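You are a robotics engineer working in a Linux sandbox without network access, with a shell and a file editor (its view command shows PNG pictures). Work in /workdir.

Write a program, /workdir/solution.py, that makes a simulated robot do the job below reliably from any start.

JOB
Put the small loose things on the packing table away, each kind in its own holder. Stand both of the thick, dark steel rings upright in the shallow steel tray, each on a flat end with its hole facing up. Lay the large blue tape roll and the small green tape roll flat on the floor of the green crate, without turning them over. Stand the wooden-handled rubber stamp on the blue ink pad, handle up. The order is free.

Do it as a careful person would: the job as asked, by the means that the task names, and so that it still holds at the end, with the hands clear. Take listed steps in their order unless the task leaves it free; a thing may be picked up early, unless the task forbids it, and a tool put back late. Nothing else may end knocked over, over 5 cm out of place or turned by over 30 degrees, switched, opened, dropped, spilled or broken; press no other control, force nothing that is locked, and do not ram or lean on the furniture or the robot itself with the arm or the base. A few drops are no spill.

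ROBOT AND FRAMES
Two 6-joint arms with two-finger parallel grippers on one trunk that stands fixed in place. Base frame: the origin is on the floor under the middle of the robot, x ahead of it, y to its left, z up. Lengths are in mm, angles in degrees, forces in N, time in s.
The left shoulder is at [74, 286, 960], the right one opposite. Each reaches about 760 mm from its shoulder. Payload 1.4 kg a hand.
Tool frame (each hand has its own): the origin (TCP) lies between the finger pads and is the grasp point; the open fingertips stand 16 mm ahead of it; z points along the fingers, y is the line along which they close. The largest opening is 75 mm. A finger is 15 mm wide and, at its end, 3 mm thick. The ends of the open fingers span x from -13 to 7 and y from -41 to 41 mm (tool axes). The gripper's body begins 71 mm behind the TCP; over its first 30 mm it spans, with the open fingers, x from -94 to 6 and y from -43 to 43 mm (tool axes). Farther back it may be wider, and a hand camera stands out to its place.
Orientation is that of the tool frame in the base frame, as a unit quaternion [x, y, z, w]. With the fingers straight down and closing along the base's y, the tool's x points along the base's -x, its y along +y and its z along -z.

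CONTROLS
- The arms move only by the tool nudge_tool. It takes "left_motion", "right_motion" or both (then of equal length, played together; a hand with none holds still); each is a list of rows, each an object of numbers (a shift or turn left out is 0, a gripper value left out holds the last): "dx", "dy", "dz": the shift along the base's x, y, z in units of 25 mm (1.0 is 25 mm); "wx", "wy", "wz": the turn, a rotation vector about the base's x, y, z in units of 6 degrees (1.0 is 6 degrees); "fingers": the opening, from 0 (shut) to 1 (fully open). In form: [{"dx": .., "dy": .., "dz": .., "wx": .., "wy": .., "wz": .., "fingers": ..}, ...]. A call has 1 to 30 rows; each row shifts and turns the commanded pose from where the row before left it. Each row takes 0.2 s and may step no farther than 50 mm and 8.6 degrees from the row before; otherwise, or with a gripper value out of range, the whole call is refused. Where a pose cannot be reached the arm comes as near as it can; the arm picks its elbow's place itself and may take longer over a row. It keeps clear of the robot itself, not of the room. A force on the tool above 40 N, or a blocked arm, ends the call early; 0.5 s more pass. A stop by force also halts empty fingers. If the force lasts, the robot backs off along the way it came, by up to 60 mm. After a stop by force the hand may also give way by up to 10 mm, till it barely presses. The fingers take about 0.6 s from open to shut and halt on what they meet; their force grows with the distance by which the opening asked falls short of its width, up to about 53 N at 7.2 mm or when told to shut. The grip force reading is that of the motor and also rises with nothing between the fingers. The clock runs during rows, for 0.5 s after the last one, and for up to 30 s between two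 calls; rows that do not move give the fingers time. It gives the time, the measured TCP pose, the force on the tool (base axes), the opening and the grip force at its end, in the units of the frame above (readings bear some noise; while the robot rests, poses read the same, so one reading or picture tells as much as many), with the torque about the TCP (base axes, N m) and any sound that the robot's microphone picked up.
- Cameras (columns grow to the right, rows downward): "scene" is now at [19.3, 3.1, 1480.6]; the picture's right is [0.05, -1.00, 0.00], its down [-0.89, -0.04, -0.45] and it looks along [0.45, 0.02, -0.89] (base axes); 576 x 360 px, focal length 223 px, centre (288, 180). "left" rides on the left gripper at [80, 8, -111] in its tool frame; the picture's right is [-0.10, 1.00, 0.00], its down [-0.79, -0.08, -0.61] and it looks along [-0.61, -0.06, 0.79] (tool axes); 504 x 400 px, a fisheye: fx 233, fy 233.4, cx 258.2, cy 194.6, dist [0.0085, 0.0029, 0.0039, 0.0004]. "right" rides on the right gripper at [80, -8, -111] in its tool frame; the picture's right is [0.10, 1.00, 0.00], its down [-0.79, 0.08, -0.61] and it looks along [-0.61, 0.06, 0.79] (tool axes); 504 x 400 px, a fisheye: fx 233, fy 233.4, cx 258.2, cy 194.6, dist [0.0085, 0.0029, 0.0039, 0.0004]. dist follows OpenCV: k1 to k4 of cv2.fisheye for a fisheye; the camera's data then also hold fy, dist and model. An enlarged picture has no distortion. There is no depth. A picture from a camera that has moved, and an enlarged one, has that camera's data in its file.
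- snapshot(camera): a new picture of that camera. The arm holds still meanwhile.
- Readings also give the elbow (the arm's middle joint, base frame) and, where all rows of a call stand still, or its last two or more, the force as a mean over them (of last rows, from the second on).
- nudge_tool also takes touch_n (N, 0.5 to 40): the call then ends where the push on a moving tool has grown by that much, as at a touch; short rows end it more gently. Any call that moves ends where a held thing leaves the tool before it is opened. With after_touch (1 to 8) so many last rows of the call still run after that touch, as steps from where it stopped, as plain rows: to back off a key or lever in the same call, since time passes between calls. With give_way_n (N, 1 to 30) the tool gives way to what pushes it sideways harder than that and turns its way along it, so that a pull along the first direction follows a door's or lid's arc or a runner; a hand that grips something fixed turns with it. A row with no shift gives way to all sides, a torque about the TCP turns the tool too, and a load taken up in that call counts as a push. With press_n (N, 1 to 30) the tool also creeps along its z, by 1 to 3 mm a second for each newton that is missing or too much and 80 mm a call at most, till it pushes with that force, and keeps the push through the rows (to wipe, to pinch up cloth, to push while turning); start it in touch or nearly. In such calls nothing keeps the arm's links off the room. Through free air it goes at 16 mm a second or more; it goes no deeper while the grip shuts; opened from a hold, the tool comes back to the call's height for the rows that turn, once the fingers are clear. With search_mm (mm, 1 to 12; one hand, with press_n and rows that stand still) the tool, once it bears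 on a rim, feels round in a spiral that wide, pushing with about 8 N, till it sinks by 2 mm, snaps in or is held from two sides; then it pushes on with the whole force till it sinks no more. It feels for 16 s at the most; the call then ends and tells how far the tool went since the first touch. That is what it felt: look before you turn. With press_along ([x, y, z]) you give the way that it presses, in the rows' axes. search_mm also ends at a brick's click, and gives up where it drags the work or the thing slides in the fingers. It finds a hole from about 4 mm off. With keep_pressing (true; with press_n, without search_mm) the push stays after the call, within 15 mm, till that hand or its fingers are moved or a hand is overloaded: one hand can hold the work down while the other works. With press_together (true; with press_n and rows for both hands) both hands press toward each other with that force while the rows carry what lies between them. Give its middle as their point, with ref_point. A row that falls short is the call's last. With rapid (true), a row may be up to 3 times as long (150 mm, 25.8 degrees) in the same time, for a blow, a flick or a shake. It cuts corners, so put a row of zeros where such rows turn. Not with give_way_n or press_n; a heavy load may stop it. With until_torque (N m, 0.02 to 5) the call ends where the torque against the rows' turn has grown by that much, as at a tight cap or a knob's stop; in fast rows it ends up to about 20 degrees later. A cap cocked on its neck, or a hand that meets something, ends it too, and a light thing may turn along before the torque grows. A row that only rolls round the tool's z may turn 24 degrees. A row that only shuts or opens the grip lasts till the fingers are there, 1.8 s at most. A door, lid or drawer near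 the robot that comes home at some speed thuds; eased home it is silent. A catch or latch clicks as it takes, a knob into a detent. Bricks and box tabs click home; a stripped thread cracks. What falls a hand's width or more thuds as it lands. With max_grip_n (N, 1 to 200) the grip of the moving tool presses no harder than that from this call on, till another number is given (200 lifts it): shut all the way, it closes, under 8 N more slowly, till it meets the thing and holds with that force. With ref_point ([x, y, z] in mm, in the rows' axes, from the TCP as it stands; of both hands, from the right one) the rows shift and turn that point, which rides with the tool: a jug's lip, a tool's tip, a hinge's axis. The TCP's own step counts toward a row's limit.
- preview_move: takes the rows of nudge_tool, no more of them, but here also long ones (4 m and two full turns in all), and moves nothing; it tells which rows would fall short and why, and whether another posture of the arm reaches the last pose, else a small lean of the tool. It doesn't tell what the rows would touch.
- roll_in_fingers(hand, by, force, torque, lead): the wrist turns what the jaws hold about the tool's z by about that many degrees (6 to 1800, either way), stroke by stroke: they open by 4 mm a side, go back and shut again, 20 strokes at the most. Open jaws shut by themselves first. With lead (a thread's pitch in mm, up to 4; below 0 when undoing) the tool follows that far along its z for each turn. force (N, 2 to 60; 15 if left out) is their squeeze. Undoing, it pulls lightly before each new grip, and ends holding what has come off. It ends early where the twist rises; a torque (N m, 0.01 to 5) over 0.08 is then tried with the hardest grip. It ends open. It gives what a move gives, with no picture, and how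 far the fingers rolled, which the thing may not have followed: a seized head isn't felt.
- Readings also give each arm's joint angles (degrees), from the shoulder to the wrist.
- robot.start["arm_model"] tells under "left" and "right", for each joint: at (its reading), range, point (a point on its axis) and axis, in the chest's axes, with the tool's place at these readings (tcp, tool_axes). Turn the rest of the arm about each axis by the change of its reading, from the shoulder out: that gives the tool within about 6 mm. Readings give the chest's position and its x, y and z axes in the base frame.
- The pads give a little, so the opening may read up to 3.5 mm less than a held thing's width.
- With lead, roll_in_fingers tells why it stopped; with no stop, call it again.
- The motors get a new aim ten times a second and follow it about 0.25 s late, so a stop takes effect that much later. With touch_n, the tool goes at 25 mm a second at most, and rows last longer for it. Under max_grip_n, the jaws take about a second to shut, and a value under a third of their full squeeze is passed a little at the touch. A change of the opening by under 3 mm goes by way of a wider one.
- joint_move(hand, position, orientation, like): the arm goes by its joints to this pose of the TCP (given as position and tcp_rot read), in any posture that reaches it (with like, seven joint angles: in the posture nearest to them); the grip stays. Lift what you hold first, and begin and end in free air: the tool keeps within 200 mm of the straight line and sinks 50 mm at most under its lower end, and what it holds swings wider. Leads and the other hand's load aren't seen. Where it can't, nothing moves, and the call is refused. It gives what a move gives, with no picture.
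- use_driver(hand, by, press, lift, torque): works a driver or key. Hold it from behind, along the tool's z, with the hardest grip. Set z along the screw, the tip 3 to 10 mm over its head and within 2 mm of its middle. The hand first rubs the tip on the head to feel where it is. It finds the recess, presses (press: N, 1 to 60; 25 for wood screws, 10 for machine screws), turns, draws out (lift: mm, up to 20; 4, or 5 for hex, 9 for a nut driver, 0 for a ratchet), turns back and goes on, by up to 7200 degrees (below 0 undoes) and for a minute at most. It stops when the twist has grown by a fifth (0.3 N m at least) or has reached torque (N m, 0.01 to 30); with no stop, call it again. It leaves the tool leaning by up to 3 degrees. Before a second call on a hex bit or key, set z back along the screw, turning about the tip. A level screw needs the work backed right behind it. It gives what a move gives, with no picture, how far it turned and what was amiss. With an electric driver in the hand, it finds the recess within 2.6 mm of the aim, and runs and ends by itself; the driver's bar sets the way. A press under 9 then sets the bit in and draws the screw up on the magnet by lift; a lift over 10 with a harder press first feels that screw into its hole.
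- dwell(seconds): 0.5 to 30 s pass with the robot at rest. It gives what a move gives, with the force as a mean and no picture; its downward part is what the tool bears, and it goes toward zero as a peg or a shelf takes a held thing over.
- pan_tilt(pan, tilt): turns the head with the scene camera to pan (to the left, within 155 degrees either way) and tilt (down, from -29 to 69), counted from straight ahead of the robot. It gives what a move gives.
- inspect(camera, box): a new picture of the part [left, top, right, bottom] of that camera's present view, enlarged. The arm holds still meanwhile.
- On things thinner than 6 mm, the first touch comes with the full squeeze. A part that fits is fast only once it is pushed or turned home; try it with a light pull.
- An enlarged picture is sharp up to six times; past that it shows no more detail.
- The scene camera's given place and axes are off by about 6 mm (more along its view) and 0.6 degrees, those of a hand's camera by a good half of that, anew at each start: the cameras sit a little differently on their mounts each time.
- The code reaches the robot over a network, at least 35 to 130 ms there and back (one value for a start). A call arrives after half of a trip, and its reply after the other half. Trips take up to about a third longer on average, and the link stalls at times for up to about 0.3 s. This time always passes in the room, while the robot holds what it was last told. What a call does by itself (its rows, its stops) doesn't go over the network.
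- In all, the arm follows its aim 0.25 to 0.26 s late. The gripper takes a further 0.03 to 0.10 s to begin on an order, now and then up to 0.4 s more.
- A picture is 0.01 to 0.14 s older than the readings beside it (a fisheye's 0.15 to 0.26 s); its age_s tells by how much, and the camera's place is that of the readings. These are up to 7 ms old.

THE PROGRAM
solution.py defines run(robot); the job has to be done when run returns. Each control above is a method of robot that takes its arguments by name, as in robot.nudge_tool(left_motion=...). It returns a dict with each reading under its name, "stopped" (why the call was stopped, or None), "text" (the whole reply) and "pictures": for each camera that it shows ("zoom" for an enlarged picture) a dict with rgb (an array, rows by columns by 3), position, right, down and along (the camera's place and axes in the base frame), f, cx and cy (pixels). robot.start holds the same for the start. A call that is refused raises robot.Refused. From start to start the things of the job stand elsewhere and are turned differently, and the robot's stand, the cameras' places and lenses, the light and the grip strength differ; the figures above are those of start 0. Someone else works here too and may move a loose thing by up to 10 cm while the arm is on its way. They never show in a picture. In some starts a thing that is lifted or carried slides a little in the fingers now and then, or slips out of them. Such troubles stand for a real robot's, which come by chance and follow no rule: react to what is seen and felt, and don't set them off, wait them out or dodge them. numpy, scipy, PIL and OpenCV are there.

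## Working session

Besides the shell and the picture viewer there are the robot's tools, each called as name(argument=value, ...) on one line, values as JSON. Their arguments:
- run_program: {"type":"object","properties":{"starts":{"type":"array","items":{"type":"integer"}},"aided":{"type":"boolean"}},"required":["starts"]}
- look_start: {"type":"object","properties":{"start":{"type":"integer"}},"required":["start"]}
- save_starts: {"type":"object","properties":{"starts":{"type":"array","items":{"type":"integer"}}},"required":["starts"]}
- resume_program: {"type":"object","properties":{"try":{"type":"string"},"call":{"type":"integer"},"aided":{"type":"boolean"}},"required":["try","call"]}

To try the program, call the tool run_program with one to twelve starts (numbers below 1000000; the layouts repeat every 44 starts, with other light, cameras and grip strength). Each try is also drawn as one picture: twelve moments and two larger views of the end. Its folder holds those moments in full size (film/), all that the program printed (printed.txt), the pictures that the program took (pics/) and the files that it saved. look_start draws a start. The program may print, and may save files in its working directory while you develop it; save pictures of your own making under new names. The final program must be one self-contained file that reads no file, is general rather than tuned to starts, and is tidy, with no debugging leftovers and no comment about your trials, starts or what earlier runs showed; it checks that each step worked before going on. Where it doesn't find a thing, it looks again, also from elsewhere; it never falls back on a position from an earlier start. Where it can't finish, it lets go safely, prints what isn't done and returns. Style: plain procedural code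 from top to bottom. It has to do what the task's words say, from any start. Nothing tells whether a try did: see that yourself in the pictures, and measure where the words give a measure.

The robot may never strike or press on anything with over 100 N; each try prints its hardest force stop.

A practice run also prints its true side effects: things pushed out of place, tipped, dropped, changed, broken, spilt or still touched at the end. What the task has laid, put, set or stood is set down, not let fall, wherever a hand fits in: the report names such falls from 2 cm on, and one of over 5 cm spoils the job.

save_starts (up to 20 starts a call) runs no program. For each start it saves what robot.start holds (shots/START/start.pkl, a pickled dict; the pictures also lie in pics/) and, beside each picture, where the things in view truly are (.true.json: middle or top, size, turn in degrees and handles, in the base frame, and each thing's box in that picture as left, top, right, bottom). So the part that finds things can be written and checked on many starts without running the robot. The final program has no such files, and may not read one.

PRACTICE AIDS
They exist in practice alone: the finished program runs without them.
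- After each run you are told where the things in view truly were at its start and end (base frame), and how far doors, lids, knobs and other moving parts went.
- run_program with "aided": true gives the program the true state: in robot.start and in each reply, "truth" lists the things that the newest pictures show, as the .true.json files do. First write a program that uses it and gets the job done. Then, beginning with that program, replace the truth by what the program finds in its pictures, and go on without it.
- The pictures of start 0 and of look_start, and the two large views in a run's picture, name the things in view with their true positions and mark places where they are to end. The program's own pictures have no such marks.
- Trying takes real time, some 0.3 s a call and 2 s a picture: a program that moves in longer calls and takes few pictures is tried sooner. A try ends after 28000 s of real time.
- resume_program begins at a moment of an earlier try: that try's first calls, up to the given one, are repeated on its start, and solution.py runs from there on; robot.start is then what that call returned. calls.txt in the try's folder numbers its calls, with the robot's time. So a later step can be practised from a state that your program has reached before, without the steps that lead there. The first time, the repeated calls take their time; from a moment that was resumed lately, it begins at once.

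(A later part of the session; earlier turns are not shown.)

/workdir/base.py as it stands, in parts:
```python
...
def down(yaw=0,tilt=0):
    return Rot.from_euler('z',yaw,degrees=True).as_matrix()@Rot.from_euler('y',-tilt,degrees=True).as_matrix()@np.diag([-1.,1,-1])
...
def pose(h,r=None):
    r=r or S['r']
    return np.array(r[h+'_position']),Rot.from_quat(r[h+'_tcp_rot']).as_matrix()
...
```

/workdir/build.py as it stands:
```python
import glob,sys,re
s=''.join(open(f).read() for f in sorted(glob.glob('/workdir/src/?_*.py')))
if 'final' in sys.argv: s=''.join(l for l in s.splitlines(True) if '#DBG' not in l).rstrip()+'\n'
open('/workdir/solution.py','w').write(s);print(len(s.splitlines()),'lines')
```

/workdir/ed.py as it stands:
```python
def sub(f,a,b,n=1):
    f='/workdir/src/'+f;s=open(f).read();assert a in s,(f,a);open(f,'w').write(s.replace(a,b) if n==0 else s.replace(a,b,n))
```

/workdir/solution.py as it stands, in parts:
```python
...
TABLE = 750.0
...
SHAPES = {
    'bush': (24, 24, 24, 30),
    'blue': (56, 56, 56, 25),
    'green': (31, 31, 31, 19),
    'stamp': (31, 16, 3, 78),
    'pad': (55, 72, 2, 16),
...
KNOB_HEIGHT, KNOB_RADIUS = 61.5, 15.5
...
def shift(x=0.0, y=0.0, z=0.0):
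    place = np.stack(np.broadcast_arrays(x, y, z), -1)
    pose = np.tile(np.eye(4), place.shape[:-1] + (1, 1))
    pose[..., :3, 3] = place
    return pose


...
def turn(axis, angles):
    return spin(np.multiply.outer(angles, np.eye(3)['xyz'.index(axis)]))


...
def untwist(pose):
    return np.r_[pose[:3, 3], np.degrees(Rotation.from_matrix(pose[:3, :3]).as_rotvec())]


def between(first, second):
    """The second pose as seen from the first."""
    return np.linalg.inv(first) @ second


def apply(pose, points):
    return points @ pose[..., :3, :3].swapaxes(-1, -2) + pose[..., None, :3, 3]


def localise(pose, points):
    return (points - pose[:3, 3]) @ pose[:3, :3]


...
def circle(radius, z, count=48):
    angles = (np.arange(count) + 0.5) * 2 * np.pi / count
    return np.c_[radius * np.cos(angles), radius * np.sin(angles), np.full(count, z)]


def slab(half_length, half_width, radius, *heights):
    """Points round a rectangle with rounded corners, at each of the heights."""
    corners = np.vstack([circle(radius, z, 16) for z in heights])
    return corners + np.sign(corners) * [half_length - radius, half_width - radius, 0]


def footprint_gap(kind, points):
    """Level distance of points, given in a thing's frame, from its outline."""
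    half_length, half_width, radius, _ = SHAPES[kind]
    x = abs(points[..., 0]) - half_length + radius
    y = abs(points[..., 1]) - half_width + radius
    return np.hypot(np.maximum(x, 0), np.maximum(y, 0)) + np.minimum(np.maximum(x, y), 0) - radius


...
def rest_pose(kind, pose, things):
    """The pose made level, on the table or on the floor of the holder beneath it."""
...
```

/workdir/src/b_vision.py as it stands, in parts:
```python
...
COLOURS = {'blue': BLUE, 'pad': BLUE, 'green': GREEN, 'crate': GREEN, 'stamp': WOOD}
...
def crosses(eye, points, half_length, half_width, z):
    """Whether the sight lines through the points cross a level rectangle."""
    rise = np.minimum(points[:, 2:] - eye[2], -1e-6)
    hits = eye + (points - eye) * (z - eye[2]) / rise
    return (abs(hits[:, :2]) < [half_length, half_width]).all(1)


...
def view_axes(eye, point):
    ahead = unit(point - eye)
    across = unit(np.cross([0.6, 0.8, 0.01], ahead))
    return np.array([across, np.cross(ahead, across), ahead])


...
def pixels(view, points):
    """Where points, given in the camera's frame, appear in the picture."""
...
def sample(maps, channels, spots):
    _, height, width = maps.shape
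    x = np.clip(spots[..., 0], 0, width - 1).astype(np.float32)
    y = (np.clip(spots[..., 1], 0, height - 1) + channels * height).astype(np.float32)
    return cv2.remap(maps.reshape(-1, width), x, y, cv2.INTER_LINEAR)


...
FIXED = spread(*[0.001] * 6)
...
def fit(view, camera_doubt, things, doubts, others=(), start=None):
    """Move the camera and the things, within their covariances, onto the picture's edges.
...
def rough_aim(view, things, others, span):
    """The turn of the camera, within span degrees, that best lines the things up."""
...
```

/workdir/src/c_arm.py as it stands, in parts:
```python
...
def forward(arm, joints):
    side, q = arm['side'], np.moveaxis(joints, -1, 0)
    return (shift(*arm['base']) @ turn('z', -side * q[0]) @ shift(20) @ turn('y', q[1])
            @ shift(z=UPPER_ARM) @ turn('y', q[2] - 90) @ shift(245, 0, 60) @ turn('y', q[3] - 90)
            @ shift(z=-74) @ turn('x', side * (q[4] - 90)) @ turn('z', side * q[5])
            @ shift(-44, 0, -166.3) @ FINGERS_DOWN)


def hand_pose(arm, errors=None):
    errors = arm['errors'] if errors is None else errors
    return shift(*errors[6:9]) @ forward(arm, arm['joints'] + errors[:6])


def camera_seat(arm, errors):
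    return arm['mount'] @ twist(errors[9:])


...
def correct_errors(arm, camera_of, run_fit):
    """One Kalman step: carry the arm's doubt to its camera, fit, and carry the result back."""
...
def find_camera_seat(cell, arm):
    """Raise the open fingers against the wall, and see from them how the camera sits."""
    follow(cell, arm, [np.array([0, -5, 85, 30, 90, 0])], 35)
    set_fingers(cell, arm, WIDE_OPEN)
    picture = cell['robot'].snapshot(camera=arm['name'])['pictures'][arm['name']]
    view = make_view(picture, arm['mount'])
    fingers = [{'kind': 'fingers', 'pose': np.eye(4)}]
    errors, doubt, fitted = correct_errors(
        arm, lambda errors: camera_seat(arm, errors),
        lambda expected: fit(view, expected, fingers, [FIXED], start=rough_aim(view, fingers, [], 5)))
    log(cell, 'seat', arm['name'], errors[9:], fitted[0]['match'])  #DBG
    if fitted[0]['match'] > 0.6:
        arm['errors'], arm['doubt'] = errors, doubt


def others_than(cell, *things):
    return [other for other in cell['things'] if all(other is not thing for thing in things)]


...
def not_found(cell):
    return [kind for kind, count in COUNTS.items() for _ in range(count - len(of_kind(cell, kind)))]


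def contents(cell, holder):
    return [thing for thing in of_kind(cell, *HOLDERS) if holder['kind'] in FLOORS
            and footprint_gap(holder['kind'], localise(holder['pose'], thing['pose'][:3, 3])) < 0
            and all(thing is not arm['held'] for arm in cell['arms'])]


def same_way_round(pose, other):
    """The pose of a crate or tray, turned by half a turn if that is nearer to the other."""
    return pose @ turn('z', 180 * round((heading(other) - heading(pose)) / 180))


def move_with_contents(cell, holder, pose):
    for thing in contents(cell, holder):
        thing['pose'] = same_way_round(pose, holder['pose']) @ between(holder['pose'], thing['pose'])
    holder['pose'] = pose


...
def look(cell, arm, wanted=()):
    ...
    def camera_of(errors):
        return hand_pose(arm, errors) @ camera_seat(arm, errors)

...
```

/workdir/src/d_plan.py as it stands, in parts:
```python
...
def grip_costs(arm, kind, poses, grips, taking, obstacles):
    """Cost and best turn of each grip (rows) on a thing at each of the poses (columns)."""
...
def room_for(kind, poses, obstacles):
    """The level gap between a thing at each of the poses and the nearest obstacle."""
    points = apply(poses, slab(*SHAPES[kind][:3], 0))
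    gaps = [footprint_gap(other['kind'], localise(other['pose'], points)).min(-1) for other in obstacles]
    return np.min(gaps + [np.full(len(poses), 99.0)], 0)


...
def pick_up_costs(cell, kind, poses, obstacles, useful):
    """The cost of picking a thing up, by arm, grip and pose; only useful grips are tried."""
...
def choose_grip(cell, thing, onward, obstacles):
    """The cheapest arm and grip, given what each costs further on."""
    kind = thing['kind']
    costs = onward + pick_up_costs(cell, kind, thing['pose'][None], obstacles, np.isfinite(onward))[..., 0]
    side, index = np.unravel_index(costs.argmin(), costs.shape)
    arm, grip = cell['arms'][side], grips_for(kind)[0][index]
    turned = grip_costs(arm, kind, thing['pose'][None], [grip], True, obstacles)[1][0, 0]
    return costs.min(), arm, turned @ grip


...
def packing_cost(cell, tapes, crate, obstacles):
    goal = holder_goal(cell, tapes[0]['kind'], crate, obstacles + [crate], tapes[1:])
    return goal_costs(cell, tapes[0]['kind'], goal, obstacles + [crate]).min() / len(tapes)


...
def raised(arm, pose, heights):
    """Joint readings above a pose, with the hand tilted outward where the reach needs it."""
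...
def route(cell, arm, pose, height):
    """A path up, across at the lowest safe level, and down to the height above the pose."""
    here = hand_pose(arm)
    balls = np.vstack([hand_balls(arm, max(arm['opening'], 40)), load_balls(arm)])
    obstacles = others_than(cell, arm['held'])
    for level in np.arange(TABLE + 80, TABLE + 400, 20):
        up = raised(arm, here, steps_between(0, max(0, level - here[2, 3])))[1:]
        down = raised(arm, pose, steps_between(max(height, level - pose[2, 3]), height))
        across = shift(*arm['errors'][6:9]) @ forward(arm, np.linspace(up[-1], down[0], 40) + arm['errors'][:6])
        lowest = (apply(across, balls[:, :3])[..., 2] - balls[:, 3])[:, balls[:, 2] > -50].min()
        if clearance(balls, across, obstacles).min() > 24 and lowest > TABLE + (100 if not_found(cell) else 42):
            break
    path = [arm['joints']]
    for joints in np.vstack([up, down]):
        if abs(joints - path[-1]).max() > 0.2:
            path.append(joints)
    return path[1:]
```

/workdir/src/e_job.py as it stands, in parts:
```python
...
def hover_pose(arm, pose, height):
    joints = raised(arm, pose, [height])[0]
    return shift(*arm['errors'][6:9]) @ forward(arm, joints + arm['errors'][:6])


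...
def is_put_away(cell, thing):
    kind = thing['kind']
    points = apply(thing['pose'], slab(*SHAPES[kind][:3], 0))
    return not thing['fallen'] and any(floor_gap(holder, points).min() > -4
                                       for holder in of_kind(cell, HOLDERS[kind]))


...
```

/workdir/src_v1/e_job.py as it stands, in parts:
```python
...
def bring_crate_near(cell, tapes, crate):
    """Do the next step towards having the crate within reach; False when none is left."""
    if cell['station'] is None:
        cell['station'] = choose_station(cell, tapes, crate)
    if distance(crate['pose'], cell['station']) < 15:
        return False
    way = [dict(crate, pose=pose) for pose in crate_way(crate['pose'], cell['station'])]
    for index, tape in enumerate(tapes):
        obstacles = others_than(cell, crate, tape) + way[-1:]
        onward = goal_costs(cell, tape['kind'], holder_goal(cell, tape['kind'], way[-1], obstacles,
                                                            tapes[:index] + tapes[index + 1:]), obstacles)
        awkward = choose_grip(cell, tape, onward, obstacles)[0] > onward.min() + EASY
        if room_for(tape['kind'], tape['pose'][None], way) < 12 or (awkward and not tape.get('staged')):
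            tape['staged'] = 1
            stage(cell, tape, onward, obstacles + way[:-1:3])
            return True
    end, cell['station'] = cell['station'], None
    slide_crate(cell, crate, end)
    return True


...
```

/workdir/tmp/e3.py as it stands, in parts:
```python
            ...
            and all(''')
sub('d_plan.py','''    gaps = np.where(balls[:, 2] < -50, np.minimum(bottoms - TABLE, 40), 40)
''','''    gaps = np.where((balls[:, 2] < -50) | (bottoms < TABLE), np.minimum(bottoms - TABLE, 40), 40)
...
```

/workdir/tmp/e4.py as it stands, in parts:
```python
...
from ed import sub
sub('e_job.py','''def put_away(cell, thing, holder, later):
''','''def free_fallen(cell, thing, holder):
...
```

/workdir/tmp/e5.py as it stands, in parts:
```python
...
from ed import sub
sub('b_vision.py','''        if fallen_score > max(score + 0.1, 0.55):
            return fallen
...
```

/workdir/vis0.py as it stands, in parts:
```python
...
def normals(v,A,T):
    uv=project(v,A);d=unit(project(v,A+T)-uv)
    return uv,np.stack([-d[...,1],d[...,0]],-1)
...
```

```bash
cd /workdir && python3 build.py final && awk 'length>100 {print FILENAME": "FNR": "length": "$0}' solution.py; sed -n 305,340p src/c_arm.py; cat ed.py; cat chk.py
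```

```text
1510 lines
solution.py: 230: 106:     ball = knob + circle(KNOB_RADIUS * np.sqrt(1 - sine ** 2), -KNOB_RADIUS * sine) @ view_axes(eye, knob)
solution.py: 374: 102:         parts.append((points[shows], directions[shows], channels[shows], np.full(shows.sum(), index)))
solution.py: 382: 105:     profile = sample(view['maps'], channels[:, None], spots[:, None] + steps[:, None] * normals[:, None])
solution.py: 479: 101:             shows &= sample(view['maps'], COLOURS[kind], spots[None])[0] > usual[COLOURS[kind]] + 0.7
solution.py: 613: 103:             hand=arm['name'], position=pose[:3, 3].tolist(), like=np.insert(arm['aim'], 2, 0).tolist(),
solution.py: 645: 101:             row = np.r_[(after - before)[:3, 3] / 25, untwist(after @ np.linalg.inv(before))[3:] / 6]
solution.py: 716: 106:         cv2.fillConvexPoly(blind, cv2.convexHull(pixels(view, localise(seat, pairs)).astype(np.int32)), 1)
solution.py: 718: 104:     blind[np.hypot(columns - view['centre'][0], rows - view['centre'][1]) > 1.08 * view['focal'][0]] = 1
solution.py: 744: 102:         lambda expected: fit(view, expected, fingers, [FIXED], start=rough_aim(view, fingers, [], 5)))
solution.py: 774: 101:         thing['pose'] = same_way_round(pose, holder['pose']) @ between(holder['pose'], thing['pose'])
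solution.py: 839: 106:     rgb = cv2.warpAffine(right['rgb'], offset, (int(width + offset[0, 2]), height), flags=cv2.INTER_CUBIC)
solution.py: 904: 101:     costs[fits] = (np.where((gap > 5) & (from_base > 110), np.maximum(0, 24 - gap) ** 2 / 24, np.inf)
solution.py: 919: 104:         along = [turn('z', side) @ shift(x, 94, 119) for side in (0, 180) for x in range(-105, 106, 21)]
solution.py: 920: 105:         across = [turn('z', side) @ shift(x, 141, 119) for side in (90, 270) for x in range(-56, 57, 14)]
solution.py: 926: 104:         grips = (shift(z=KNOB_HEIGHT) @ turn('z', range(0, 180, 15))[:, None] @ hands).reshape(-1, 4, 4)
solution.py: 952: 105:     gaps = [footprint_gap(other['kind'], localise(other['pose'], points)).min(-1) for other in obstacles]
solution.py: 1043: 107:     costs = onward + pick_up_costs(cell, kind, thing['pose'][None], obstacles, np.isfinite(onward))[..., 0]
solution.py: 1093: 103:             cost = slide_cost + packing_cost(cell, tapes, dict(crate, pose=way[-1]), obstacles + moved)
solution.py: 1108: 106:     shortfall = np.maximum(0, np.clip(reach, 1, 6) - reaches) + np.maximum(0, np.clip(play, 1, 3) - plays)
solution.py: 1124: 112:         across = shift(*arm['errors'][6:9]) @ forward(arm, np.linspace(up[-1], down[0], 40) + arm['errors'][:6])
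solution.py: 1126: 112:         if clearance(balls, across, obstacles).min() > 24 and lowest > TABLE + (100 if not_found(cell) else 42):
solution.py: 1349: 101:         move_with_contents(cell, crate, rest_pose('crate', hand_pose(arm) @ np.linalg.inv(grip), []))
solution.py: 1449: 103:         obstacles, later = others_than(cell, crate, tape) + way[-1:], tapes[:index] + tapes[index + 1:]
solution.py: 1453: 102:         if room_for(tape['kind'], tape['pose'][None], way) < 12 or (awkward and 'staged' not in tape):
solution.py: 1495: 101:             'head_error': np.eye(4), 'station': None, 'searches': 3, 'upset': False, 'trouble': None}
solution.py: 1499: 102:     outlines = [apply(thing['pose'], slab(*SHAPES[thing['kind']][:3], 0)) for thing in cell['things']]


def head_view(cell, tilt):
    """Two enlarged head pictures, joined into one view of the whole table."""
    robot = cell['robot']
    take_readings(cell, robot.pan_tilt(pan=0, tilt=tilt))
    lens = robot.start['pictures']['scene']
    focal, x, y = lens['f'], lens['cx'], lens['cy']
    left, right = (robot.inspect(camera='scene', box=[x + focal * edge, y - 0.42 * focal,
                                                      x + focal * (edge + 1.344), y + 0.42 * focal]
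                                 )['pictures']['zoom'] for edge in (-0.87, -0.474))
    height, width, _ = left['rgb'].shape
    offset = np.array([[1, 0, left['cx'] - right['cx']], [0, 1, left['cy'] - right['cy']]])
    rgb = cv2.warpAffine(right['rgb'], offset, (int(width + offset[0, 2]), height), flags=cv2.INTER_CUBIC)
    rgb[:, :width - 4] = left['rgb'][:, :width - 4]
    record(cell, None, dict(left, rgb=rgb))  #DBG
    return make_view(dict(left, rgb=rgb), picture_pose(left) @ cell['head_error'])


def find_the_rest(cell, view, middle, span):
    for kind in not_found(cell):
        found = detect(view, kind, middle, span, cell['things'])
        cell['things'] += [found] if found else []


def survey(cell, tilt):
    """Map the table from the head; things hidden from it stay on the map."""
    view = head_view(cell, tilt)
    if cell['things']:
        change, _, fitted = fit(view, spread(3, 3, 3, 0.3, 0.3, 0.3), cell['things'],
                                map_doubts(cell['things']))
        view['pose'] = view['pose'] @ twist(change)
        for thing, result in zip(cell['things'], fitted):
            thing.update(share=result['share'], match=result['match'])
        for holder in filter(is_missing, of_kind(cell, *FLOORS)):
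            relocate(cell, view, holder, 120)
def sub(f,a,b,n=1):
    f='/workdir/src/'+f;s=open(f).read();assert a in s,(f,a);open(f,'w').write(s.replace(a,b) if n==0 else s.replace(a,b,n))
import sys,glob,re
for f in sorted(sum([glob.glob(f'/workdir/runs/{a}*/trace.txt') for a in sys.argv[1:]],[])):
    L=[l.strip()[:170] for l in open(f) if re.search('SETBACK|TEXT|REFUSED|relocate|levelled',l)]
    if L: print(f.split('/')[-2]);print('\n'.join('   '+l for l in L[:12]))
```

```bash
cd /workdir && cp -r src src_v3 && cat > tmp/tidy.py <<'EOF'
from ed import sub
B,C,D,E='b_vision.py','c_arm.py','d_plan.py','e_job.py'
sub(B,"""    rise = np.minimum(points[:, 2:] - eye[2], -1e-6)
    hits = eye + (points - eye) * (z - eye[2]) / rise
""","""    descent = np.minimum(points[:, 2:] - eye[2], -1e-6)
    hits = eye + (points - eye) * (z - eye[2]) / descent
""")
sub(B,"""    ball = knob + circle(KNOB_RADIUS * np.sqrt(1 - sine ** 2), -KNOB_RADIUS * sine) @ view_axes(eye, knob)
""","""    ball = knob + KNOB_RADIUS * circle(np.sqrt(1 - sine ** 2), -sine) @ view_axes(eye, knob)
""")
sub(B,"""        parts.append((points[shows], directions[shows], channels[shows], np.full(shows.sum(), index)))
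""","""        owners = np.full(shows.sum(), index)
        parts.append((points[shows], directions[shows], channels[shows], owners))
""")
sub(B,"""    profile = sample(view['maps'], channels[:, None], spots[:, None] + steps[:, None] * normals[:, None])
""","""    lines = spots[:, None] + steps[:, None] * normals[:, None]
    profile = sample(view['maps'], channels[:, None], lines)
""")
sub(B,"""            shows &= sample(view['maps'], COLOURS[kind], spots[None])[0] > usual[COLOURS[kind]] + 0.7
""","""            channel = COLOURS[kind]
            shows &= sample(view['maps'], channel, spots[None])[0] > usual[channel] + 0.7
""")
sub(C,"""            hand=arm['name'], position=pose[:3, 3].tolist(), like=np.insert(arm['aim'], 2, 0).tolist(),
            orientation=Rotation.from_matrix(pose[:3, :3]).as_quat().tolist()))
""","""            hand=arm['name'], position=pose[:3, 3].tolist(),
            orientation=Rotation.from_matrix(pose[:3, :3]).as_quat().tolist(),
            like=np.insert(arm['aim'], 2, 0).tolist()))
""")
sub(C,"""            row = np.r_[(after - before)[:3, 3] / 25, untwist(after @ np.linalg.inv(before))[3:] / 6]
""","""            turned = untwist(after @ np.linalg.inv(before))[3:]
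            row = np.r_[(after - before)[:3, 3] / 25, turned / 6]
""")
sub(C,"""        cv2.fillConvexPoly(blind, cv2.convexHull(pixels(view, localise(seat, pairs)).astype(np.int32)), 1)
    rows, columns = np.indices(blind.shape)
    blind[np.hypot(columns - view['centre'][0], rows - view['centre'][1]) > 1.08 * view['focal'][0]] = 1
""","""        spots = pixels(view, localise(seat, pairs)).astype(np.int32)
        cv2.fillConvexPoly(blind, cv2.convexHull(spots), 1)
    rows, columns = np.indices(blind.shape)
    from_centre = np.hypot(columns - view['centre'][0], rows - view['centre'][1])
    blind[from_centre > 1.08 * view['focal'][0]] = 1
""")
sub(C,"""    errors, doubt, fitted = correct_errors(
        arm, lambda errors: camera_seat(arm, errors),
        lambda expected: fit(view, expected, fingers, [FIXED], start=rough_aim(view, fingers, [], 5)))
""","""    start = rough_aim(view, fingers, [], 5)
    errors, doubt, fitted = correct_errors(
        arm, lambda errors: camera_seat(arm, errors),
        lambda expected: fit(view, expected, fingers, [FIXED], start=start))
""")
sub(C,"""    for thing in contents(cell, holder):
        thing['pose'] = same_way_round(pose, holder['pose']) @ between(holder['pose'], thing['pose'])
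""","""    move = same_way_round(pose, holder['pose']) @ np.linalg.inv(holder['pose'])
    for thing in contents(cell, holder):
        thing['pose'] = move @ thing['pose']
""")
sub(C,"""    rgb = cv2.warpAffine(right['rgb'], offset, (int(width + offset[0, 2]), height), flags=cv2.INTER_CUBIC)
""","""    size = (int(width + offset[0, 2]), height)
    rgb = cv2.warpAffine(right['rgb'], offset, size, flags=cv2.INTER_CUBIC)
""")
sub(D,"""    costs[fits] = (np.where((gap > 5) & (from_base > 110), np.maximum(0, 24 - gap) ** 2 / 24, np.inf)
                   + blind_cost * blocked + 60 * poses[fits][:, 2, 1] ** 2
""","""    crowding = np.where((gap > 5) & (from_base > 110), np.maximum(0, 24 - gap) ** 2 / 24, np.inf)
    costs[fits] = (crowding + blind_cost * blocked + 60 * poses[fits][:, 2, 1] ** 2
""")
sub(D,"""        along = [turn('z', side) @ shift(x, 94, 119) for side in (0, 180) for x in range(-105, 106, 21)]
        across = [turn('z', side) @ shift(x, 141, 119) for side in (90, 270) for x in range(-56, 57, 14)]
""","""        along = [turn('z', side) @ shift(x, 94, 119)
                 for side in (0, 180) for x in range(-105, 106, 21)]
        across = [turn('z', side) @ shift(x, 141, 119)
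                  for side in (90, 270) for x in range(-56, 57, 14)]
""")
sub(D,"""        grips = (shift(z=KNOB_HEIGHT) @ turn('z', range(0, 180, 15))[:, None] @ hands).reshape(-1, 4, 4)
""","""        knobs = shift(z=KNOB_HEIGHT) @ turn('z', range(0, 180, 15))
        grips = (knobs[:, None] @ hands).reshape(-1, 4, 4)
""")
sub(D,"""    gaps = [footprint_gap(other['kind'], localise(other['pose'], points)).min(-1) for other in obstacles]
""","""    gaps = [footprint_gap(other['kind'], localise(other['pose'], points)).min(-1)
            for other in obstacles]
""")
sub(D,"""    kind = thing['kind']
    costs = onward + pick_up_costs(cell, kind, thing['pose'][None], obstacles, np.isfinite(onward))[..., 0]
""","""    kind, poses = thing['kind'], thing['pose'][None]
    costs = onward + pick_up_costs(cell, kind, poses, obstacles, np.isfinite(onward))[..., 0]
""")
sub(D,"""grip_costs(arm, kind, thing['pose'][None], [grip], True""","""grip_costs(arm, kind, poses, [grip], True""")
sub(D,"""            cost = slide_cost + packing_cost(cell, tapes, dict(crate, pose=way[-1]), obstacles + moved)
""","""            slid = dict(crate, pose=way[-1])
            cost = slide_cost + packing_cost(cell, tapes, slid, obstacles + moved)
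""")
sub(D,"""    shortfall = np.maximum(0, np.clip(reach, 1, 6) - reaches) + np.maximum(0, np.clip(play, 1, 3) - plays)
""","""    shortfall = (np.maximum(0, np.clip(reach, 1, 6) - reaches)
                 + np.maximum(0, np.clip(play, 1, 3) - plays))
""")
sub(C,"""def hand_pose(arm, errors=None):
    errors = arm['errors'] if errors is None else errors
    return shift(*errors[6:9]) @ forward(arm, arm['joints'] + errors[:6])
""","""def hand_pose(arm, joints=None, errors=None):
    \"\"\"Where the hand truly is, at the present joint readings or at others.\"\"\"
    joints = arm['joints'] if joints is None else joints
    errors = arm['errors'] if errors is None else errors
    return shift(*errors[6:9]) @ forward(arm, joints + errors[:6])
""")
sub(C,"return hand_pose(arm, errors) @ camera_seat","return hand_pose(arm, errors=errors) @ camera_seat")
sub(D,"""        across = shift(*arm['errors'][6:9]) @ forward(arm, np.linspace(up[-1], down[0], 40) + arm['errors'][:6])
""","""        across = hand_pose(arm, np.linspace(up[-1], down[0], 40))
""")
sub(D,"""    obstacles = others_than(cell, arm['held'])
    for level""","""    obstacles = others_than(cell, arm['held'])
    floor = TABLE + (100 if not_found(cell) else 42)
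    for level""")
sub(D,"""lowest > TABLE + (100 if not_found(cell) else 42):""","""lowest > floor:""")
sub(E,"""    joints = raised(arm, pose, [height])[0]
    return shift(*arm['errors'][6:9]) @ forward(arm, joints + arm['errors'][:6])
""","""    return hand_pose(arm, raised(arm, pose, [height])[0])
""")
sub(E,"""        move_with_contents(cell, crate, rest_pose('crate', hand_pose(arm) @ np.linalg.inv(grip), []))
""","""        reached = hand_pose(arm) @ np.linalg.inv(grip)
        move_with_contents(cell, crate, rest_pose('crate', reached, []))
""")
sub(E,"""        obstacles, later = others_than(cell, crate, tape) + way[-1:], tapes[:index] + tapes[index + 1:]
""","""        obstacles = others_than(cell, crate, tape) + way[-1:]
        later = tapes[:index] + tapes[index + 1:]
""")
sub(E,"""        if room_for(tape['kind'], tape['pose'][None], way) < 12 or (awkward and 'staged' not in tape):
""","""        in_the_way = room_for(tape['kind'], tape['pose'][None], way) < 12
        if in_the_way or (awkward and 'staged' not in tape):
""")
sub(E,"""            'head_error': np.eye(4), 'station': None, 'searches': 3, 'upset': False, 'trouble': None}
""","""            'head_error': np.eye(4), 'station': None, 'searches': 3,
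            'upset': False, 'trouble': None}
""")
sub(E,"""    outlines = [apply(thing['pose'], slab(*SHAPES[thing['kind']][:3], 0)) for thing in cell['things']]
""","""    outlines = [apply(thing['pose'], slab(*SHAPES[thing['kind']][:3], 0))
                for thing in cell['things']]
""")
EOF
PYTHONPATH=. python3 tmp/tidy.py && python3 build.py final && awk 'length>100 {print FNR": "length": "$0}' solution.py; grep -n "hand_pose(arm, " solution.py; python3 -m pyflakes solution.py 2>&1 | head; python3 build.py; grep -ln "hand_pose(" *.py
```

```text
1533 lines
569:def hand_pose(arm, joints=None, errors=None):
811:        return hand_pose(arm, errors=errors) @ camera_seat(arm, errors)
1143:        across = hand_pose(arm, np.linspace(up[-1], down[0], 40))
1186:    return hand_pose(arm, raised(arm, pose, [height])[0])
python3.13: No module named pyflakes
1586 lines
solution.py
```

run_program(starts=[856566,495936,360968,657199,608313,210148,80530,47414,711849,482032,298733,188481])

```text
start 856566: the program ran to its end; ended at 353 s after 186 calls; force stops 1, the hardest at 40 N; side effects: none; picture: runs/025_start856566/film.png
truly, at the start (base frame, mm): steel bush middle [475.0, -326.0, 765.0], turned 24.0 degrees; steel bush middle [415.0, -135.0, 765.0], turned -6.0 degrees; masking tape middle [451.0, 6.0, 762.0], turned 174.0 degrees; insulating tape middle [477.0, 262.0, 759.0], turned -113.0 degrees; rubber stamp middle [446.0, 399.0, 789.0], turned 30.0 degrees; ink pad top [587.0, 314.0, 764.0], turned -113.0 degrees; bright green crate middle [631.0, 50.0, 815.0], turned -90.0 degrees; steel tray middle [625.0, -273.0, 762.0], turned 77.0 degrees; ink pad middle [620.0, 300.0, 758.0], turned -113.0 degrees
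truly, at the end (base frame, mm): steel bush middle [605.0, -299.0, 769.0], turned 20.0 degrees; steel tray top [625.0, -273.0, 753.0], turned 77.0 degrees; steel bush middle [635.0, -228.0, 769.0], turned 14.0 degrees; masking tape middle [608.0, 109.0, 771.0], turned -151.0 degrees; bright green crate top [624.0, 43.0, 759.0], turned -91.0 degrees; insulating tape middle [626.0, -27.0, 768.0], turned -136.0 degrees; rubber stamp middle [592.0, 317.0, 803.0], turned 67.0 degrees; ink pad top [587.0, 314.0, 764.0], turned -113.0 degrees
Setback: stopped in row 1 (right hand): the force on the tool passed its limit at 40 N (the readings are from after the stop); the commanded pose is now the measured one
Everything is put away.

start 495936: the program ran to its end; ended at 323 s after 168 calls; force stops 0; side effects: none; picture: runs/025_start495936/film.png
truly, at the start (base frame, mm): steel bush middle [352.0, -138.0, 765.0], turned -19.0 degrees; steel tray top [539.0, -251.0, 753.0], turned -77.0 degrees; steel bush middle [449.0, -41.0, 765.0], turned -71.0 degrees; masking tape middle [344.0, 33.0, 762.0], turned 179.0 degrees; insulating tape middle [342.0, 180.0, 759.0], turned -87.0 degrees; rubber stamp middle [492.0, 305.0, 789.0], turned -58.0 degrees; ink pad top [634.0, 299.0, 764.0], turned -2.0 degrees; ink pad middle [635.0, 335.0, 758.0], turned -2.0 degrees; bright green crate middle [602.0, 53.0, 815.0], turned -88.0 degrees; steel tray middle [539.0, -251.0, 762.0], turned -77.0 degrees
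truly, at the end (base frame, mm): steel bush middle [549.0, -294.0, 769.0], turned -128.0 degrees; steel tray top [539.0, -251.0, 753.0], turned -77.0 degrees; steel bush middle [544.0, -219.0, 769.0], turned -55.0 degrees; masking tape middle [594.0, 112.0, 771.0], turned -154.0 degrees; bright green crate top [598.0, 49.0, 759.0], turned -88.0 degrees; insulating tape middle [607.0, -18.0, 768.0], turned 165.0 degrees; rubber stamp middle [638.0, 300.0, 803.0], turned -2.0 degrees; ink pad top [634.0, 299.0, 764.0], turned -2.0 degrees
Everything is put away.

start 360968: the program ran to its end; ended at 346 s after 178 calls; force stops 0; side effects: none; picture: runs/025_start360968/film.png
truly, at the start (base frame, mm): steel bush middle [325.0, -150.0, 765.0], turned -87.0 degrees; steel tray top [566.0, -264.0, 753.0], turned 107.0 degrees; steel bush middle [413.0, -151.0, 765.0], turned 153.0 degrees; masking tape middle [391.0, 85.0, 762.0], turned 7.0 degrees; insulating tape middle [360.0, 208.0, 759.0], turned 168.0 degrees; rubber stamp middle [396.0, 319.0, 789.0], turned 35.0 degrees; ink pad top [496.0, 296.0, 764.0], turned -87.0 degrees; ink pad middle [532.0, 298.0, 758.0], turned -87.0 degrees; bright green crate middle [612.0, 67.0, 815.0], turned 84.0 degrees; steel tray middle [566.0, -264.0, 762.0], turned 107.0 degrees
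truly, at the end (base frame, mm): steel bush middle [544.0, -238.0, 769.0], turned -110.0 degrees; steel tray top [566.0, -264.0, 753.0], turned 107.0 degrees; steel bush middle [575.0, -292.0, 769.0], turned 90.0 degrees; masking tape middle [615.0, 112.0, 771.0], turned 30.0 degrees; bright green crate top [606.0, 63.0, 759.0], turned 83.0 degrees; insulating tape middle [599.0, -6.0, 768.0], turned 20.0 degrees; rubber stamp middle [496.0, 296.0, 803.0], turned 93.0 degrees; ink pad top [496.0, 296.0, 764.0], turned -87.0 degrees
Everything is put away.

start 657199: the program ran to its end; ended at 368 s after 189 calls; force stops 0; side effects: none; picture: runs/025_start657199/film.png
truly, at the start (base frame, mm): steel bush middle [377.0, -389.0, 765.0], turned -91.0 degrees; steel tray top [619.0, -404.0, 753.0], turned -57.0 degrees; steel bush middle [392.0, -226.0, 765.0], turned -149.0 degrees; masking tape middle [335.0, -28.0, 762.0], turned -11.0 degrees; insulating tape middle [348.0, 125.0, 759.0], turned -120.0 degrees; rubber stamp middle [340.0, 229.0, 789.0], turned 66.0 degrees; ink pad top [607.0, 318.0, 764.0], turned 130.0 degrees; steel tray middle [619.0, -404.0, 762.0], turned -57.0 degrees; ink pad middle [579.0, 295.0, 758.0], turned 130.0 degrees
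truly, at the end (base frame, mm): steel bush middle [604.0, -376.0, 769.0], turned -74.0 degrees; steel tray top [619.0, -404.0, 753.0], turned -57.0 degrees; steel bush middle [644.0, -446.0, 769.0], turned 165.0 degrees; masking tape middle [734.0, 44.0, 771.0], turned -34.0 degrees; insulating tape middle [745.0, -72.0, 768.0], turned 176.0 degrees; rubber stamp middle [610.0, 317.0, 803.0], turned 130.0 degrees; ink pad top [607.0, 318.0, 764.0], turned 130.0 degrees
Everything is put away.

start 608313: the program ran to its end; ended at 371 s after 191 calls; force stops 0; side effects: none; picture: runs/025_start608313/film.png
truly, at the start (base frame, mm): steel bush middle [320.0, -310.0, 765.0], turned 83.0 degrees; steel tray top [609.0, -315.0, 753.0], turned 117.0 degrees; steel bush middle [317.0, -174.0, 765.0], turned -98.0 degrees; masking tape middle [358.0, 18.0, 762.0], turned 78.0 degrees; bright green crate top [643.0, -7.0, 759.0], turned -38.0 degrees; insulating tape middle [373.0, 226.0, 759.0], turned -75.0 degrees; rubber stamp middle [425.0, 320.0, 789.0], turned 114.0 degrees; ink pad top [575.0, 270.0, 764.0], turned -48.0 degrees; steel tray middle [609.0, -315.0, 762.0], turned 117.0 degrees; bright green crate middle [643.0, -7.0, 815.0], turned -38.0 degrees; ink pad middle [602.0, 294.0, 758.0], turned -48.0 degrees
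truly, at the end (base frame, mm): steel bush middle [623.0, -340.0, 769.0], turned -161.0 degrees; steel tray top [609.0, -315.0, 753.0], turned 117.0 degrees; steel bush middle [589.0, -274.0, 769.0], turned 169.0 degrees; masking tape middle [603.0, 23.0, 771.0], turned -106.0 degrees; bright green crate top [641.0, -9.0, 759.0], turned -38.0 degrees; insulating tape middle [696.0, -54.0, 768.0], turned -83.0 degrees; rubber stamp middle [578.0, 270.0, 803.0], turned 132.0 degrees; ink pad top [575.0, 270.0, 764.0], turned -48.0 degrees
Setback: the blue tape roll has been moved
Everything is put away.

start 210148: the program ran to its end; ended at 365 s after 192 calls; force stops 0; side effects: none; picture: runs/025_start210148/film.png
truly, at the start (base frame, mm): steel bush middle [508.0, -336.0, 765.0], turned 104.0 degrees; steel tray top [695.0, -373.0, 753.0], turned -102.0 degrees; steel bush middle [557.0, -178.0, 765.0], turned -170.0 degrees; masking tape middle [450.0, -18.0, 762.0], turned -71.0 degrees; bright green crate top [753.0, -117.0, 759.0], turned 2.0 degrees; insulating tape middle [423.0, 151.0, 759.0], turned -88.0 degrees; rubber stamp middle [566.0, 168.0, 789.0], turned 33.0 degrees; ink pad top [779.0, 187.0, 764.0], turned 34.0 degrees
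truly, at the end (base frame, mm): steel bush middle [675.0, -417.0, 769.0], turned 91.0 degrees; steel tray top [695.0, -373.0, 753.0], turned -102.0 degrees; steel bush middle [712.0, -350.0, 769.0], turned -170.0 degrees; masking tape middle [686.0, -94.0, 771.0], turned -100.0 degrees; bright green crate top [751.0, -111.0, 759.0], turned 3.0 degrees; insulating tape middle [799.0, -106.0, 768.0], turned -132.0 degrees; rubber stamp middle [780.0, 186.0, 803.0], turned 34.0 degrees; ink pad top [779.0, 187.0, 764.0], turned 34.0 degrees
Everything is put away.

start 80530: the program ran to its end; ended at 325 s after 182 calls; force stops 0; side effects: none; picture: runs/025_start80530/film.png
truly, at the start (base frame, mm): steel bush middle [346.0, -386.0, 765.0], turned 46.0 degrees; steel tray top [549.0, -359.0, 753.0], turned 46.0 degrees; steel bush middle [386.0, -225.0, 765.0], turned 55.0 degrees; masking tape middle [350.0, -81.0, 762.0], turned -63.0 degrees; bright green crate top [654.0, -46.0, 759.0], turned -25.0 degrees; insulating tape middle [335.0, 53.0, 759.0], turned -9.0 degrees; rubber stamp middle [351.0, 203.0, 789.0], turned -151.0 degrees; ink pad top [518.0, 249.0, 764.0], turned 100.0 degrees; ink pad middle [482.0, 243.0, 758.0], turned 100.0 degrees; steel tray middle [549.0, -359.0, 762.0], turned 46.0 degrees; bright green crate middle [654.0, -46.0, 815.0], turned -25.0 degrees
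truly, at the end (base frame, mm): steel bush middle [531.0, -384.0, 769.0], turned 54.0 degrees; steel tray top [549.0, -359.0, 753.0], turned 46.0 degrees; steel bush middle [581.0, -327.0, 769.0], turned 60.0 degrees; masking tape middle [683.0, -64.0, 771.0], turned 49.0 degrees; bright green crate top [651.0, -48.0, 759.0], turned -25.0 degrees; insulating tape middle [570.0, -10.0, 768.0], turned -83.0 degrees; rubber stamp middle [522.0, 248.0, 803.0], turned -80.0 degrees; ink pad top [518.0, 249.0, 764.0], turned 100.0 degrees
Everything is put away.

start 47414: the program ran to its end; ended at 341 s after 180 calls; force stops 0; side effects: none; picture: runs/025_start47414/film.png
truly, at the start (base frame, mm): steel bush middle [460.0, -388.0, 765.0], turned 146.0 degrees; steel tray top [609.0, -266.0, 753.0], turned 178.0 degrees; steel bush middle [349.0, -288.0, 765.0], turned -110.0 degrees; masking tape middle [431.0, -97.0, 762.0], turned -79.0 degrees; bright green crate top [682.0, 3.0, 759.0], turned 169.0 degrees; insulating tape middle [352.0, 46.0, 759.0], turned 60.0 degrees; rubber stamp middle [434.0, 143.0, 789.0], turned 27.0 degrees; ink pad top [537.0, 332.0, 764.0], turned 148.0 degrees; ink pad middle [518.0, 301.0, 758.0], turned 148.0 degrees
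truly, at the end (base frame, mm): steel bush middle [562.0, -265.0, 769.0], turned 156.0 degrees; steel tray top [609.0, -266.0, 753.0], turned 178.0 degrees; steel bush middle [626.0, -266.0, 769.0], turned -114.0 degrees; masking tape middle [718.0, -1.0, 771.0], turned 45.0 degrees; bright green crate top [683.0, 2.0, 759.0], turned 169.0 degrees; insulating tape middle [596.0, 16.0, 768.0], turned -58.0 degrees; rubber stamp middle [537.0, 330.0, 803.0], turned -31.0 degrees; ink pad top [537.0, 332.0, 764.0], turned 148.0 degrees
Everything is put away.

start 711849: the program ran to its end; ended at 317 s after 172 calls; force stops 0; side effects: none; picture: runs/025_start711849/film.png
truly, at the start (base frame, mm): steel bush middle [326.0, -405.0, 765.0], turned -149.0 degrees; steel tray top [522.0, -391.0, 753.0], turned 174.0 degrees; steel bush middle [332.0, -293.0, 765.0], turned -13.0 degrees; masking tape middle [372.0, -185.0, 762.0], turned -173.0 degrees; bright green crate top [698.0, -156.0, 759.0], turned 17.0 degrees; insulating tape middle [332.0, -16.0, 759.0], turned 61.0 degrees; rubber stamp middle [381.0, 129.0, 789.0], turned 64.0 degrees; ink pad top [519.0, 223.0, 764.0], turned 170.0 degrees; steel tray middle [522.0, -391.0, 762.0], turned 174.0 degrees; ink pad middle [512.0, 188.0, 758.0], turned 170.0 degrees
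truly, at the end (base frame, mm): steel bush middle [570.0, -396.0, 769.0], turned -134.0 degrees; steel tray top [522.0, -391.0, 753.0], turned 174.0 degrees; steel bush middle [512.0, -392.0, 769.0], turned -49.0 degrees; masking tape middle [649.0, -147.0, 771.0], turned -152.0 degrees; bright green crate top [699.0, -151.0, 759.0], turned 17.0 degrees; insulating tape middle [766.0, -131.0, 768.0], turned 119.0 degrees; rubber stamp middle [520.0, 225.0, 803.0], turned 170.0 degrees; ink pad top [519.0, 223.0, 764.0], turned 170.0 degrees
Everything is put away.

start 482032: the program ran to its end; ended at 330 s after 171 calls; force stops 0; side effects: none; picture: runs/025_start482032/film.png
truly, at the start (base frame, mm): steel bush middle [352.0, -138.0, 765.0], turned -19.0 degrees; steel tray top [539.0, -251.0, 753.0], turned -77.0 degrees; steel bush middle [449.0, -41.0, 765.0], turned -71.0 degrees; masking tape middle [344.0, 33.0, 762.0], turned 179.0 degrees; insulating tape middle [342.0, 180.0, 759.0], turned -87.0 degrees; rubber stamp middle [492.0, 305.0, 789.0], turned -58.0 degrees; bright green crate middle [602.0, 53.0, 815.0], turned -88.0 degrees; steel tray middle [539.0, -251.0, 762.0], turned -77.0 degrees; ink pad middle [635.0, 334.0, 758.0], turned -2.0 degrees
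truly, at the end (base frame, mm): steel bush middle [551.0, -296.0, 769.0], turned -127.0 degrees; steel tray top [539.0, -251.0, 753.0], turned -77.0 degrees; steel bush middle [547.0, -217.0, 769.0], turned -55.0 degrees; masking tape middle [593.0, 110.0, 771.0], turned -154.0 degrees; bright green crate top [597.0, 50.0, 759.0], turned -89.0 degrees; insulating tape middle [605.0, 3.0, 768.0], turned -128.0 degrees; rubber stamp middle [640.0, 300.0, 803.0], turned -2.0 degrees; ink pad top [634.0, 299.0, 764.0], turned -2.0 degrees
Setback: the green tape roll has been moved
Everything is put away.

start 298733: the program ran to its end; ended at 336 s after 175 calls; force stops 0; side effects: none; picture: runs/025_start298733/film.png
truly, at the start (base frame, mm): steel bush middle [326.0, -405.0, 765.0], turned -149.0 degrees; steel tray top [522.0, -391.0, 753.0], turned 174.0 degrees; steel bush middle [332.0, -293.0, 765.0], turned -13.0 degrees; masking tape middle [372.0, -185.0, 762.0], turned -173.0 degrees; bright green crate top [698.0, -156.0, 759.0], turned 17.0 degrees; insulating tape middle [332.0, -16.0, 759.0], turned 61.0 degrees; rubber stamp middle [381.0, 129.0, 789.0], turned 64.0 degrees; ink pad top [519.0, 223.0, 764.0], turned 170.0 degrees; ink pad middle [512.0, 188.0, 758.0], turned 170.0 degrees; steel tray middle [522.0, -391.0, 762.0], turned 174.0 degrees; bright green crate middle [698.0, -156.0, 815.0], turned 17.0 degrees
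truly, at the end (base frame, mm): steel bush middle [568.0, -395.0, 769.0], turned -135.0 degrees; steel tray top [522.0, -391.0, 753.0], turned 174.0 degrees; steel bush middle [498.0, -389.0, 769.0], turned -49.0 degrees; masking tape middle [629.0, -158.0, 771.0], turned -147.0 degrees; bright green crate top [697.0, -155.0, 759.0], turned 17.0 degrees; insulating tape middle [763.0, -133.0, 768.0], turned 123.0 degrees; rubber stamp middle [521.0, 225.0, 803.0], turned 170.0 degrees; ink pad top [519.0, 223.0, 764.0], turned 170.0 degrees
Everything is put away.

start 188481: the program ran to its end; ended at 241 s after 126 calls; force stops 0; side effects: none; picture: runs/025_start188481/film.png
truly, at the start (base frame, mm): steel bush middle [338.0, -393.0, 765.0], turned 81.0 degrees; steel tray top [480.0, -372.0, 753.0], turned 180.0 degrees; steel bush middle [326.0, -299.0, 765.0], turned 30.0 degrees; masking tape middle [352.0, -140.0, 762.0], turned 180.0 degrees; bright green crate top [595.0, -176.0, 759.0], turned 174.0 degrees; insulating tape middle [282.0, -18.0, 759.0], turned -134.0 degrees; rubber stamp middle [334.0, 138.0, 789.0], turned -31.0 degrees; ink pad top [534.0, 224.0, 764.0], turned 28.0 degrees; steel tray middle [480.0, -372.0, 762.0], turned 180.0 degrees; bright green crate middle [595.0, -176.0, 815.0], turned 174.0 degrees; ink pad middle [517.0, 256.0, 758.0], turned 28.0 degrees
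truly, at the end (base frame, mm): steel bush middle [457.0, -373.0, 769.0], turned 80.0 degrees; steel tray top [480.0, -372.0, 753.0], turned -180.0 degrees; steel bush middle [526.0, -372.0, 769.0], turned 23.0 degrees; masking tape middle [662.0, -166.0, 771.0], turned -150.0 degrees; bright green crate top [595.0, -176.0, 759.0], turned 174.0 degrees; rubber stamp middle [538.0, 226.0, 803.0], turned 28.0 degrees; ink pad top [534.0, 224.0, 764.0], turned 28.0 degrees
Setback: the blue tape roll has been moved
Everything is put away.
```

```bash
cd /workdir && python3 chk.py 025; grep -n -B14 -A14 "STOP" runs/025_start856566/trace.txt | cut -c1-260; cat show.py
```

```text
025_start188481
   145.3 relocate blue [ 355.3 -136.2  750. ] 0.89 0.0 (array([ 332.4, -224.1,  750.1]), np.float64(0.99))
   145.3 SETBACK the blue tape roll has been moved
025_start210148
   87.2 relocate bush [ 560.  -176.3  750. ] 1.0 0.2 (array([ 560.9, -178. ,  749.9]), np.float64(0.8))
   273.3 levelled 7.31 5.42
   280.5 levelled 7.34 4.61
025_start482032
   258.0 relocate green [343.4 180.7 750. ] 1.0 0.0 (array([337.4, 121.2, 749.7]), np.float64(0.99))
   258.0 SETBACK the green tape roll has been moved
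025_start608313
   238.0 relocate blue [ 330.1 -149.5  750. ] 0.84 0.0 (array([ 403.5, -198.1,  750. ]), np.float64(1.0))
   238.0 SETBACK the blue tape roll has been moved
025_start856566
   182.0 TEXT 3 ['stopped in row 1 (right hand): the force on the tool passed its limit at 40 N (the readings are from after the stop); the commanded pose is now the measure
   182.0 SETBACK stopped in row 1 (right hand): the force on the tool passed its limit at 40 N (the readings are from after the stop); the commanded pose is now the measured
56-141.9 GRASP blue right [421.2  52.6 770.5] (array([42.7, 55.4, 70.7, 37.9, 88.1,  2.3]), np.float64(62.06789098320701), np.float64(50.14063470986207))
57-154.0 look 19 right [421.7  54.7 860.6] corr [-0.4 -0.9  0.2  0.2 -0.1  0.2] cr0.6/1.0 tr0.2/0.5 bl1.0/1.0 gr0.1/0.8
58-156.8 look 20 right [418.8  52.1 802.2] corr [-0.   0.1  0.4 -0.  -0.  -0. ] cr0.3/0.9 bl0.9/1.0
59-162.6 down [-0.4  0.4 -0.4 -0.  -0.  -0.1] [-0.9 -0.8  1.1]
60-162.6 look 21 right [420.7  52.9 771.1] corr [-0.1  0.3 -0.1 -0.  -0.1 -0. ] cr0.1/0.3 bl0.8/1.0
61-162.6 error [-0.2  0.6  0.6]
62-164.4 width 16.7
63-167.0 place [ 450. -210.  750.] 11.8 11.72
64-172.6 look 22 right [ 438.6 -160.5  831.7] corr [ 0.6  1.7 -1.4 -0.3 -0.  -0.2] cr0.5/1.0 pa0.3/0.8 tr0.4/0.9 gr1.0/0.5 st0.5/0.3 bu0.7/1.0 bu0.3/1.0
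65-172.6 hold 16.0 0.69 1.0 [-0.6  0.8  1.2 -2.4  0.1  0.6] lean 2.0 []
66-176.5 look 23 right [ 438.9 -164.2  799.2] corr [ 0.2 -0.  -0.6  0.   0.   0.1] cr0.5/1.0 pa0.3/0.4 tr0.5/0.7 gr0.8/0.4 st0.5/0.3 bu0.9/1.0 bu0.1/0.5
67-176.5 hold 16.0 0.7 1.0 [-0.1  0.  -0.   0.1  0.1 -0. ] lean 2.2 []
68-181.1 pressed [1.9 1.5 2.1] [-2.  -0.6  5.5] (array([ 17.1,  35.9, 107.8,  20.4,  89.3,   6.1]), np.float64(164.00943938076125), np.float64(47.165248611205))
69-182.0 TEXT 3 ['stopped in row 1 (right hand): the force on the tool passed its limit at 40 N (the readings are from after the stop); the commanded pose is now the measured one'] [ 17.1  36.1 107.9  20.1  89.2   6.2] [ 17.2  37.1 108.5  18.7  89.4   6.1]
70:182.0 STOP stopped in row 1 (right hand): the force on the tool passed its limit at 40 N (the readings are from after the stop); the commanded pose is now the measured one 34.0 [ 436.7 -165.2  768.8]
71-182.0 SETBACK stopped in row 1 (right hand): the force on the tool passed its limit at 40 N (the readings are from after the stop); the commanded pose is now the measured one
72-191.6 survey 24 cr[636.5  64.3]1.0/1.0 pa[620.2 315.8]0.7/0.9 tr[ 630.2 -258. ]1.0/0.7 bl[ 450.6 -208.7]1.0/1.0 gr[478.2 276.1]1.0/1.0 st[591.  332.4]1.0/0.8 bu[ 613.1 -285.4]1.0/0.8 bu[ 641.5 -213.4]1.0/0.9
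73-191.6 station in place 39.81
74-191.6 station [-119.2  -14.2] 8.6
75-191.6 SLIDE [636.5  64.3] 90.48 [517.3  50.1] 4.38 [ 25.1  94.  120.8]
76-191.6 GRASP crate left [542.3  88.6 870.8] (array([ 17. ,  57.2,  48.7,  61.8,  52.3, -64.4]), np.float64(23.055339800953107), np.float64(26.200858820533874))
77-202.7 look 25 left [548.9  88.2 958.5] corr [ 3.7  3.9  0.2 -0.5  0.4  0.2] cr0.7/1.0 bl1.0/1.0
78-205.6 look 26 left [538.8  89.  914.1] corr [ 0.9  0.3 -0.1  0.   0.1 -0.1] cr0.7/1.0 bl0.8/1.0
79-210.1 down [ 1.9 -0.4  1.9 -0.1  0.1 -0.1] [ 3.9 -0.4  0.4]
80-210.1 look 27 left [539.8  89.2 868.1] corr [ 0. -0. -0.  0. -0. -0.] 
81-210.1 error [-0.4  0.2 -2.7]
82-211.7 width 17.7
83-215.9 slid 17.7 [ 0.2  2.9  2.3 -0.   0.1 -0.3] [ 5.2 -1.1 -1.1]
84-220.5 look 28 left [425.   70.8 952.8] corr [-1.2  0.2 -0.2 -0.1 -0.1  0.2] cr0.7/1.0 bl0.1/0.8
import sys
exec(open('/workdir/solution.py').read());exec(open('/workdir/dv.py').read())
def view_of(l):
    v=make_view(l['picture'],l.get('pose',np.eye(4)));v['rgb']=l['picture']['rgb']
    if 'blind' in l: v['blind']=l['blind']
    return v
if __name__=='__main__':
    ims=[]
    s=float(sys.argv[1])
    for a in sys.argv[2:]:
        run,ix=a.split(':');L=pickle.load(open(glob.glob(f'/workdir/runs/{run}/log.pkl')[0],'rb'))
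        for i in eval('['+ix+']'):
            l=L[i];v=view_of(l);im=draw(v,l.get('after',l['things']),s)
            cv2.putText(im,f'{run}:{i}',(3,14),0,.5,(255,255,255));ims.append(im[:int(360*s)])
    sheet(ims,3 if s<1.3 else 2)
```

```bash
cd /workdir && ls runs/025_start856566 runs/025_start856566/film; grep -n "18[0-3]\.\|17[6-9]\." runs/025_start856566/calls.txt | cut -c1-600 | head; OMP_NUM_THREADS=1 python3 show.py 1 025_start856566:21,22,23,24
```

```text
runs/025_start856566:
calls.txt
film
film.png
log.pkl
moves.pkl
pics
printed.txt
solution.py
trace.txt

runs/025_start856566/film:
00_0s.png
01_16s.png
02_47s.png
03_70s.png
04_91s.png
05_113s.png
06_135s.png
07_173s.png
08_203s.png
09_243s.png
10_306s.png
11_353s.png
94:94 176.5 s nudge_tool
95:95 176.6 s snapshot
96:96 178.1 s nudge_tool
97:97 181.1 s nudge_tool
98:98 182.0 s nudge_tool
99:99 182.8 s joint_move
```

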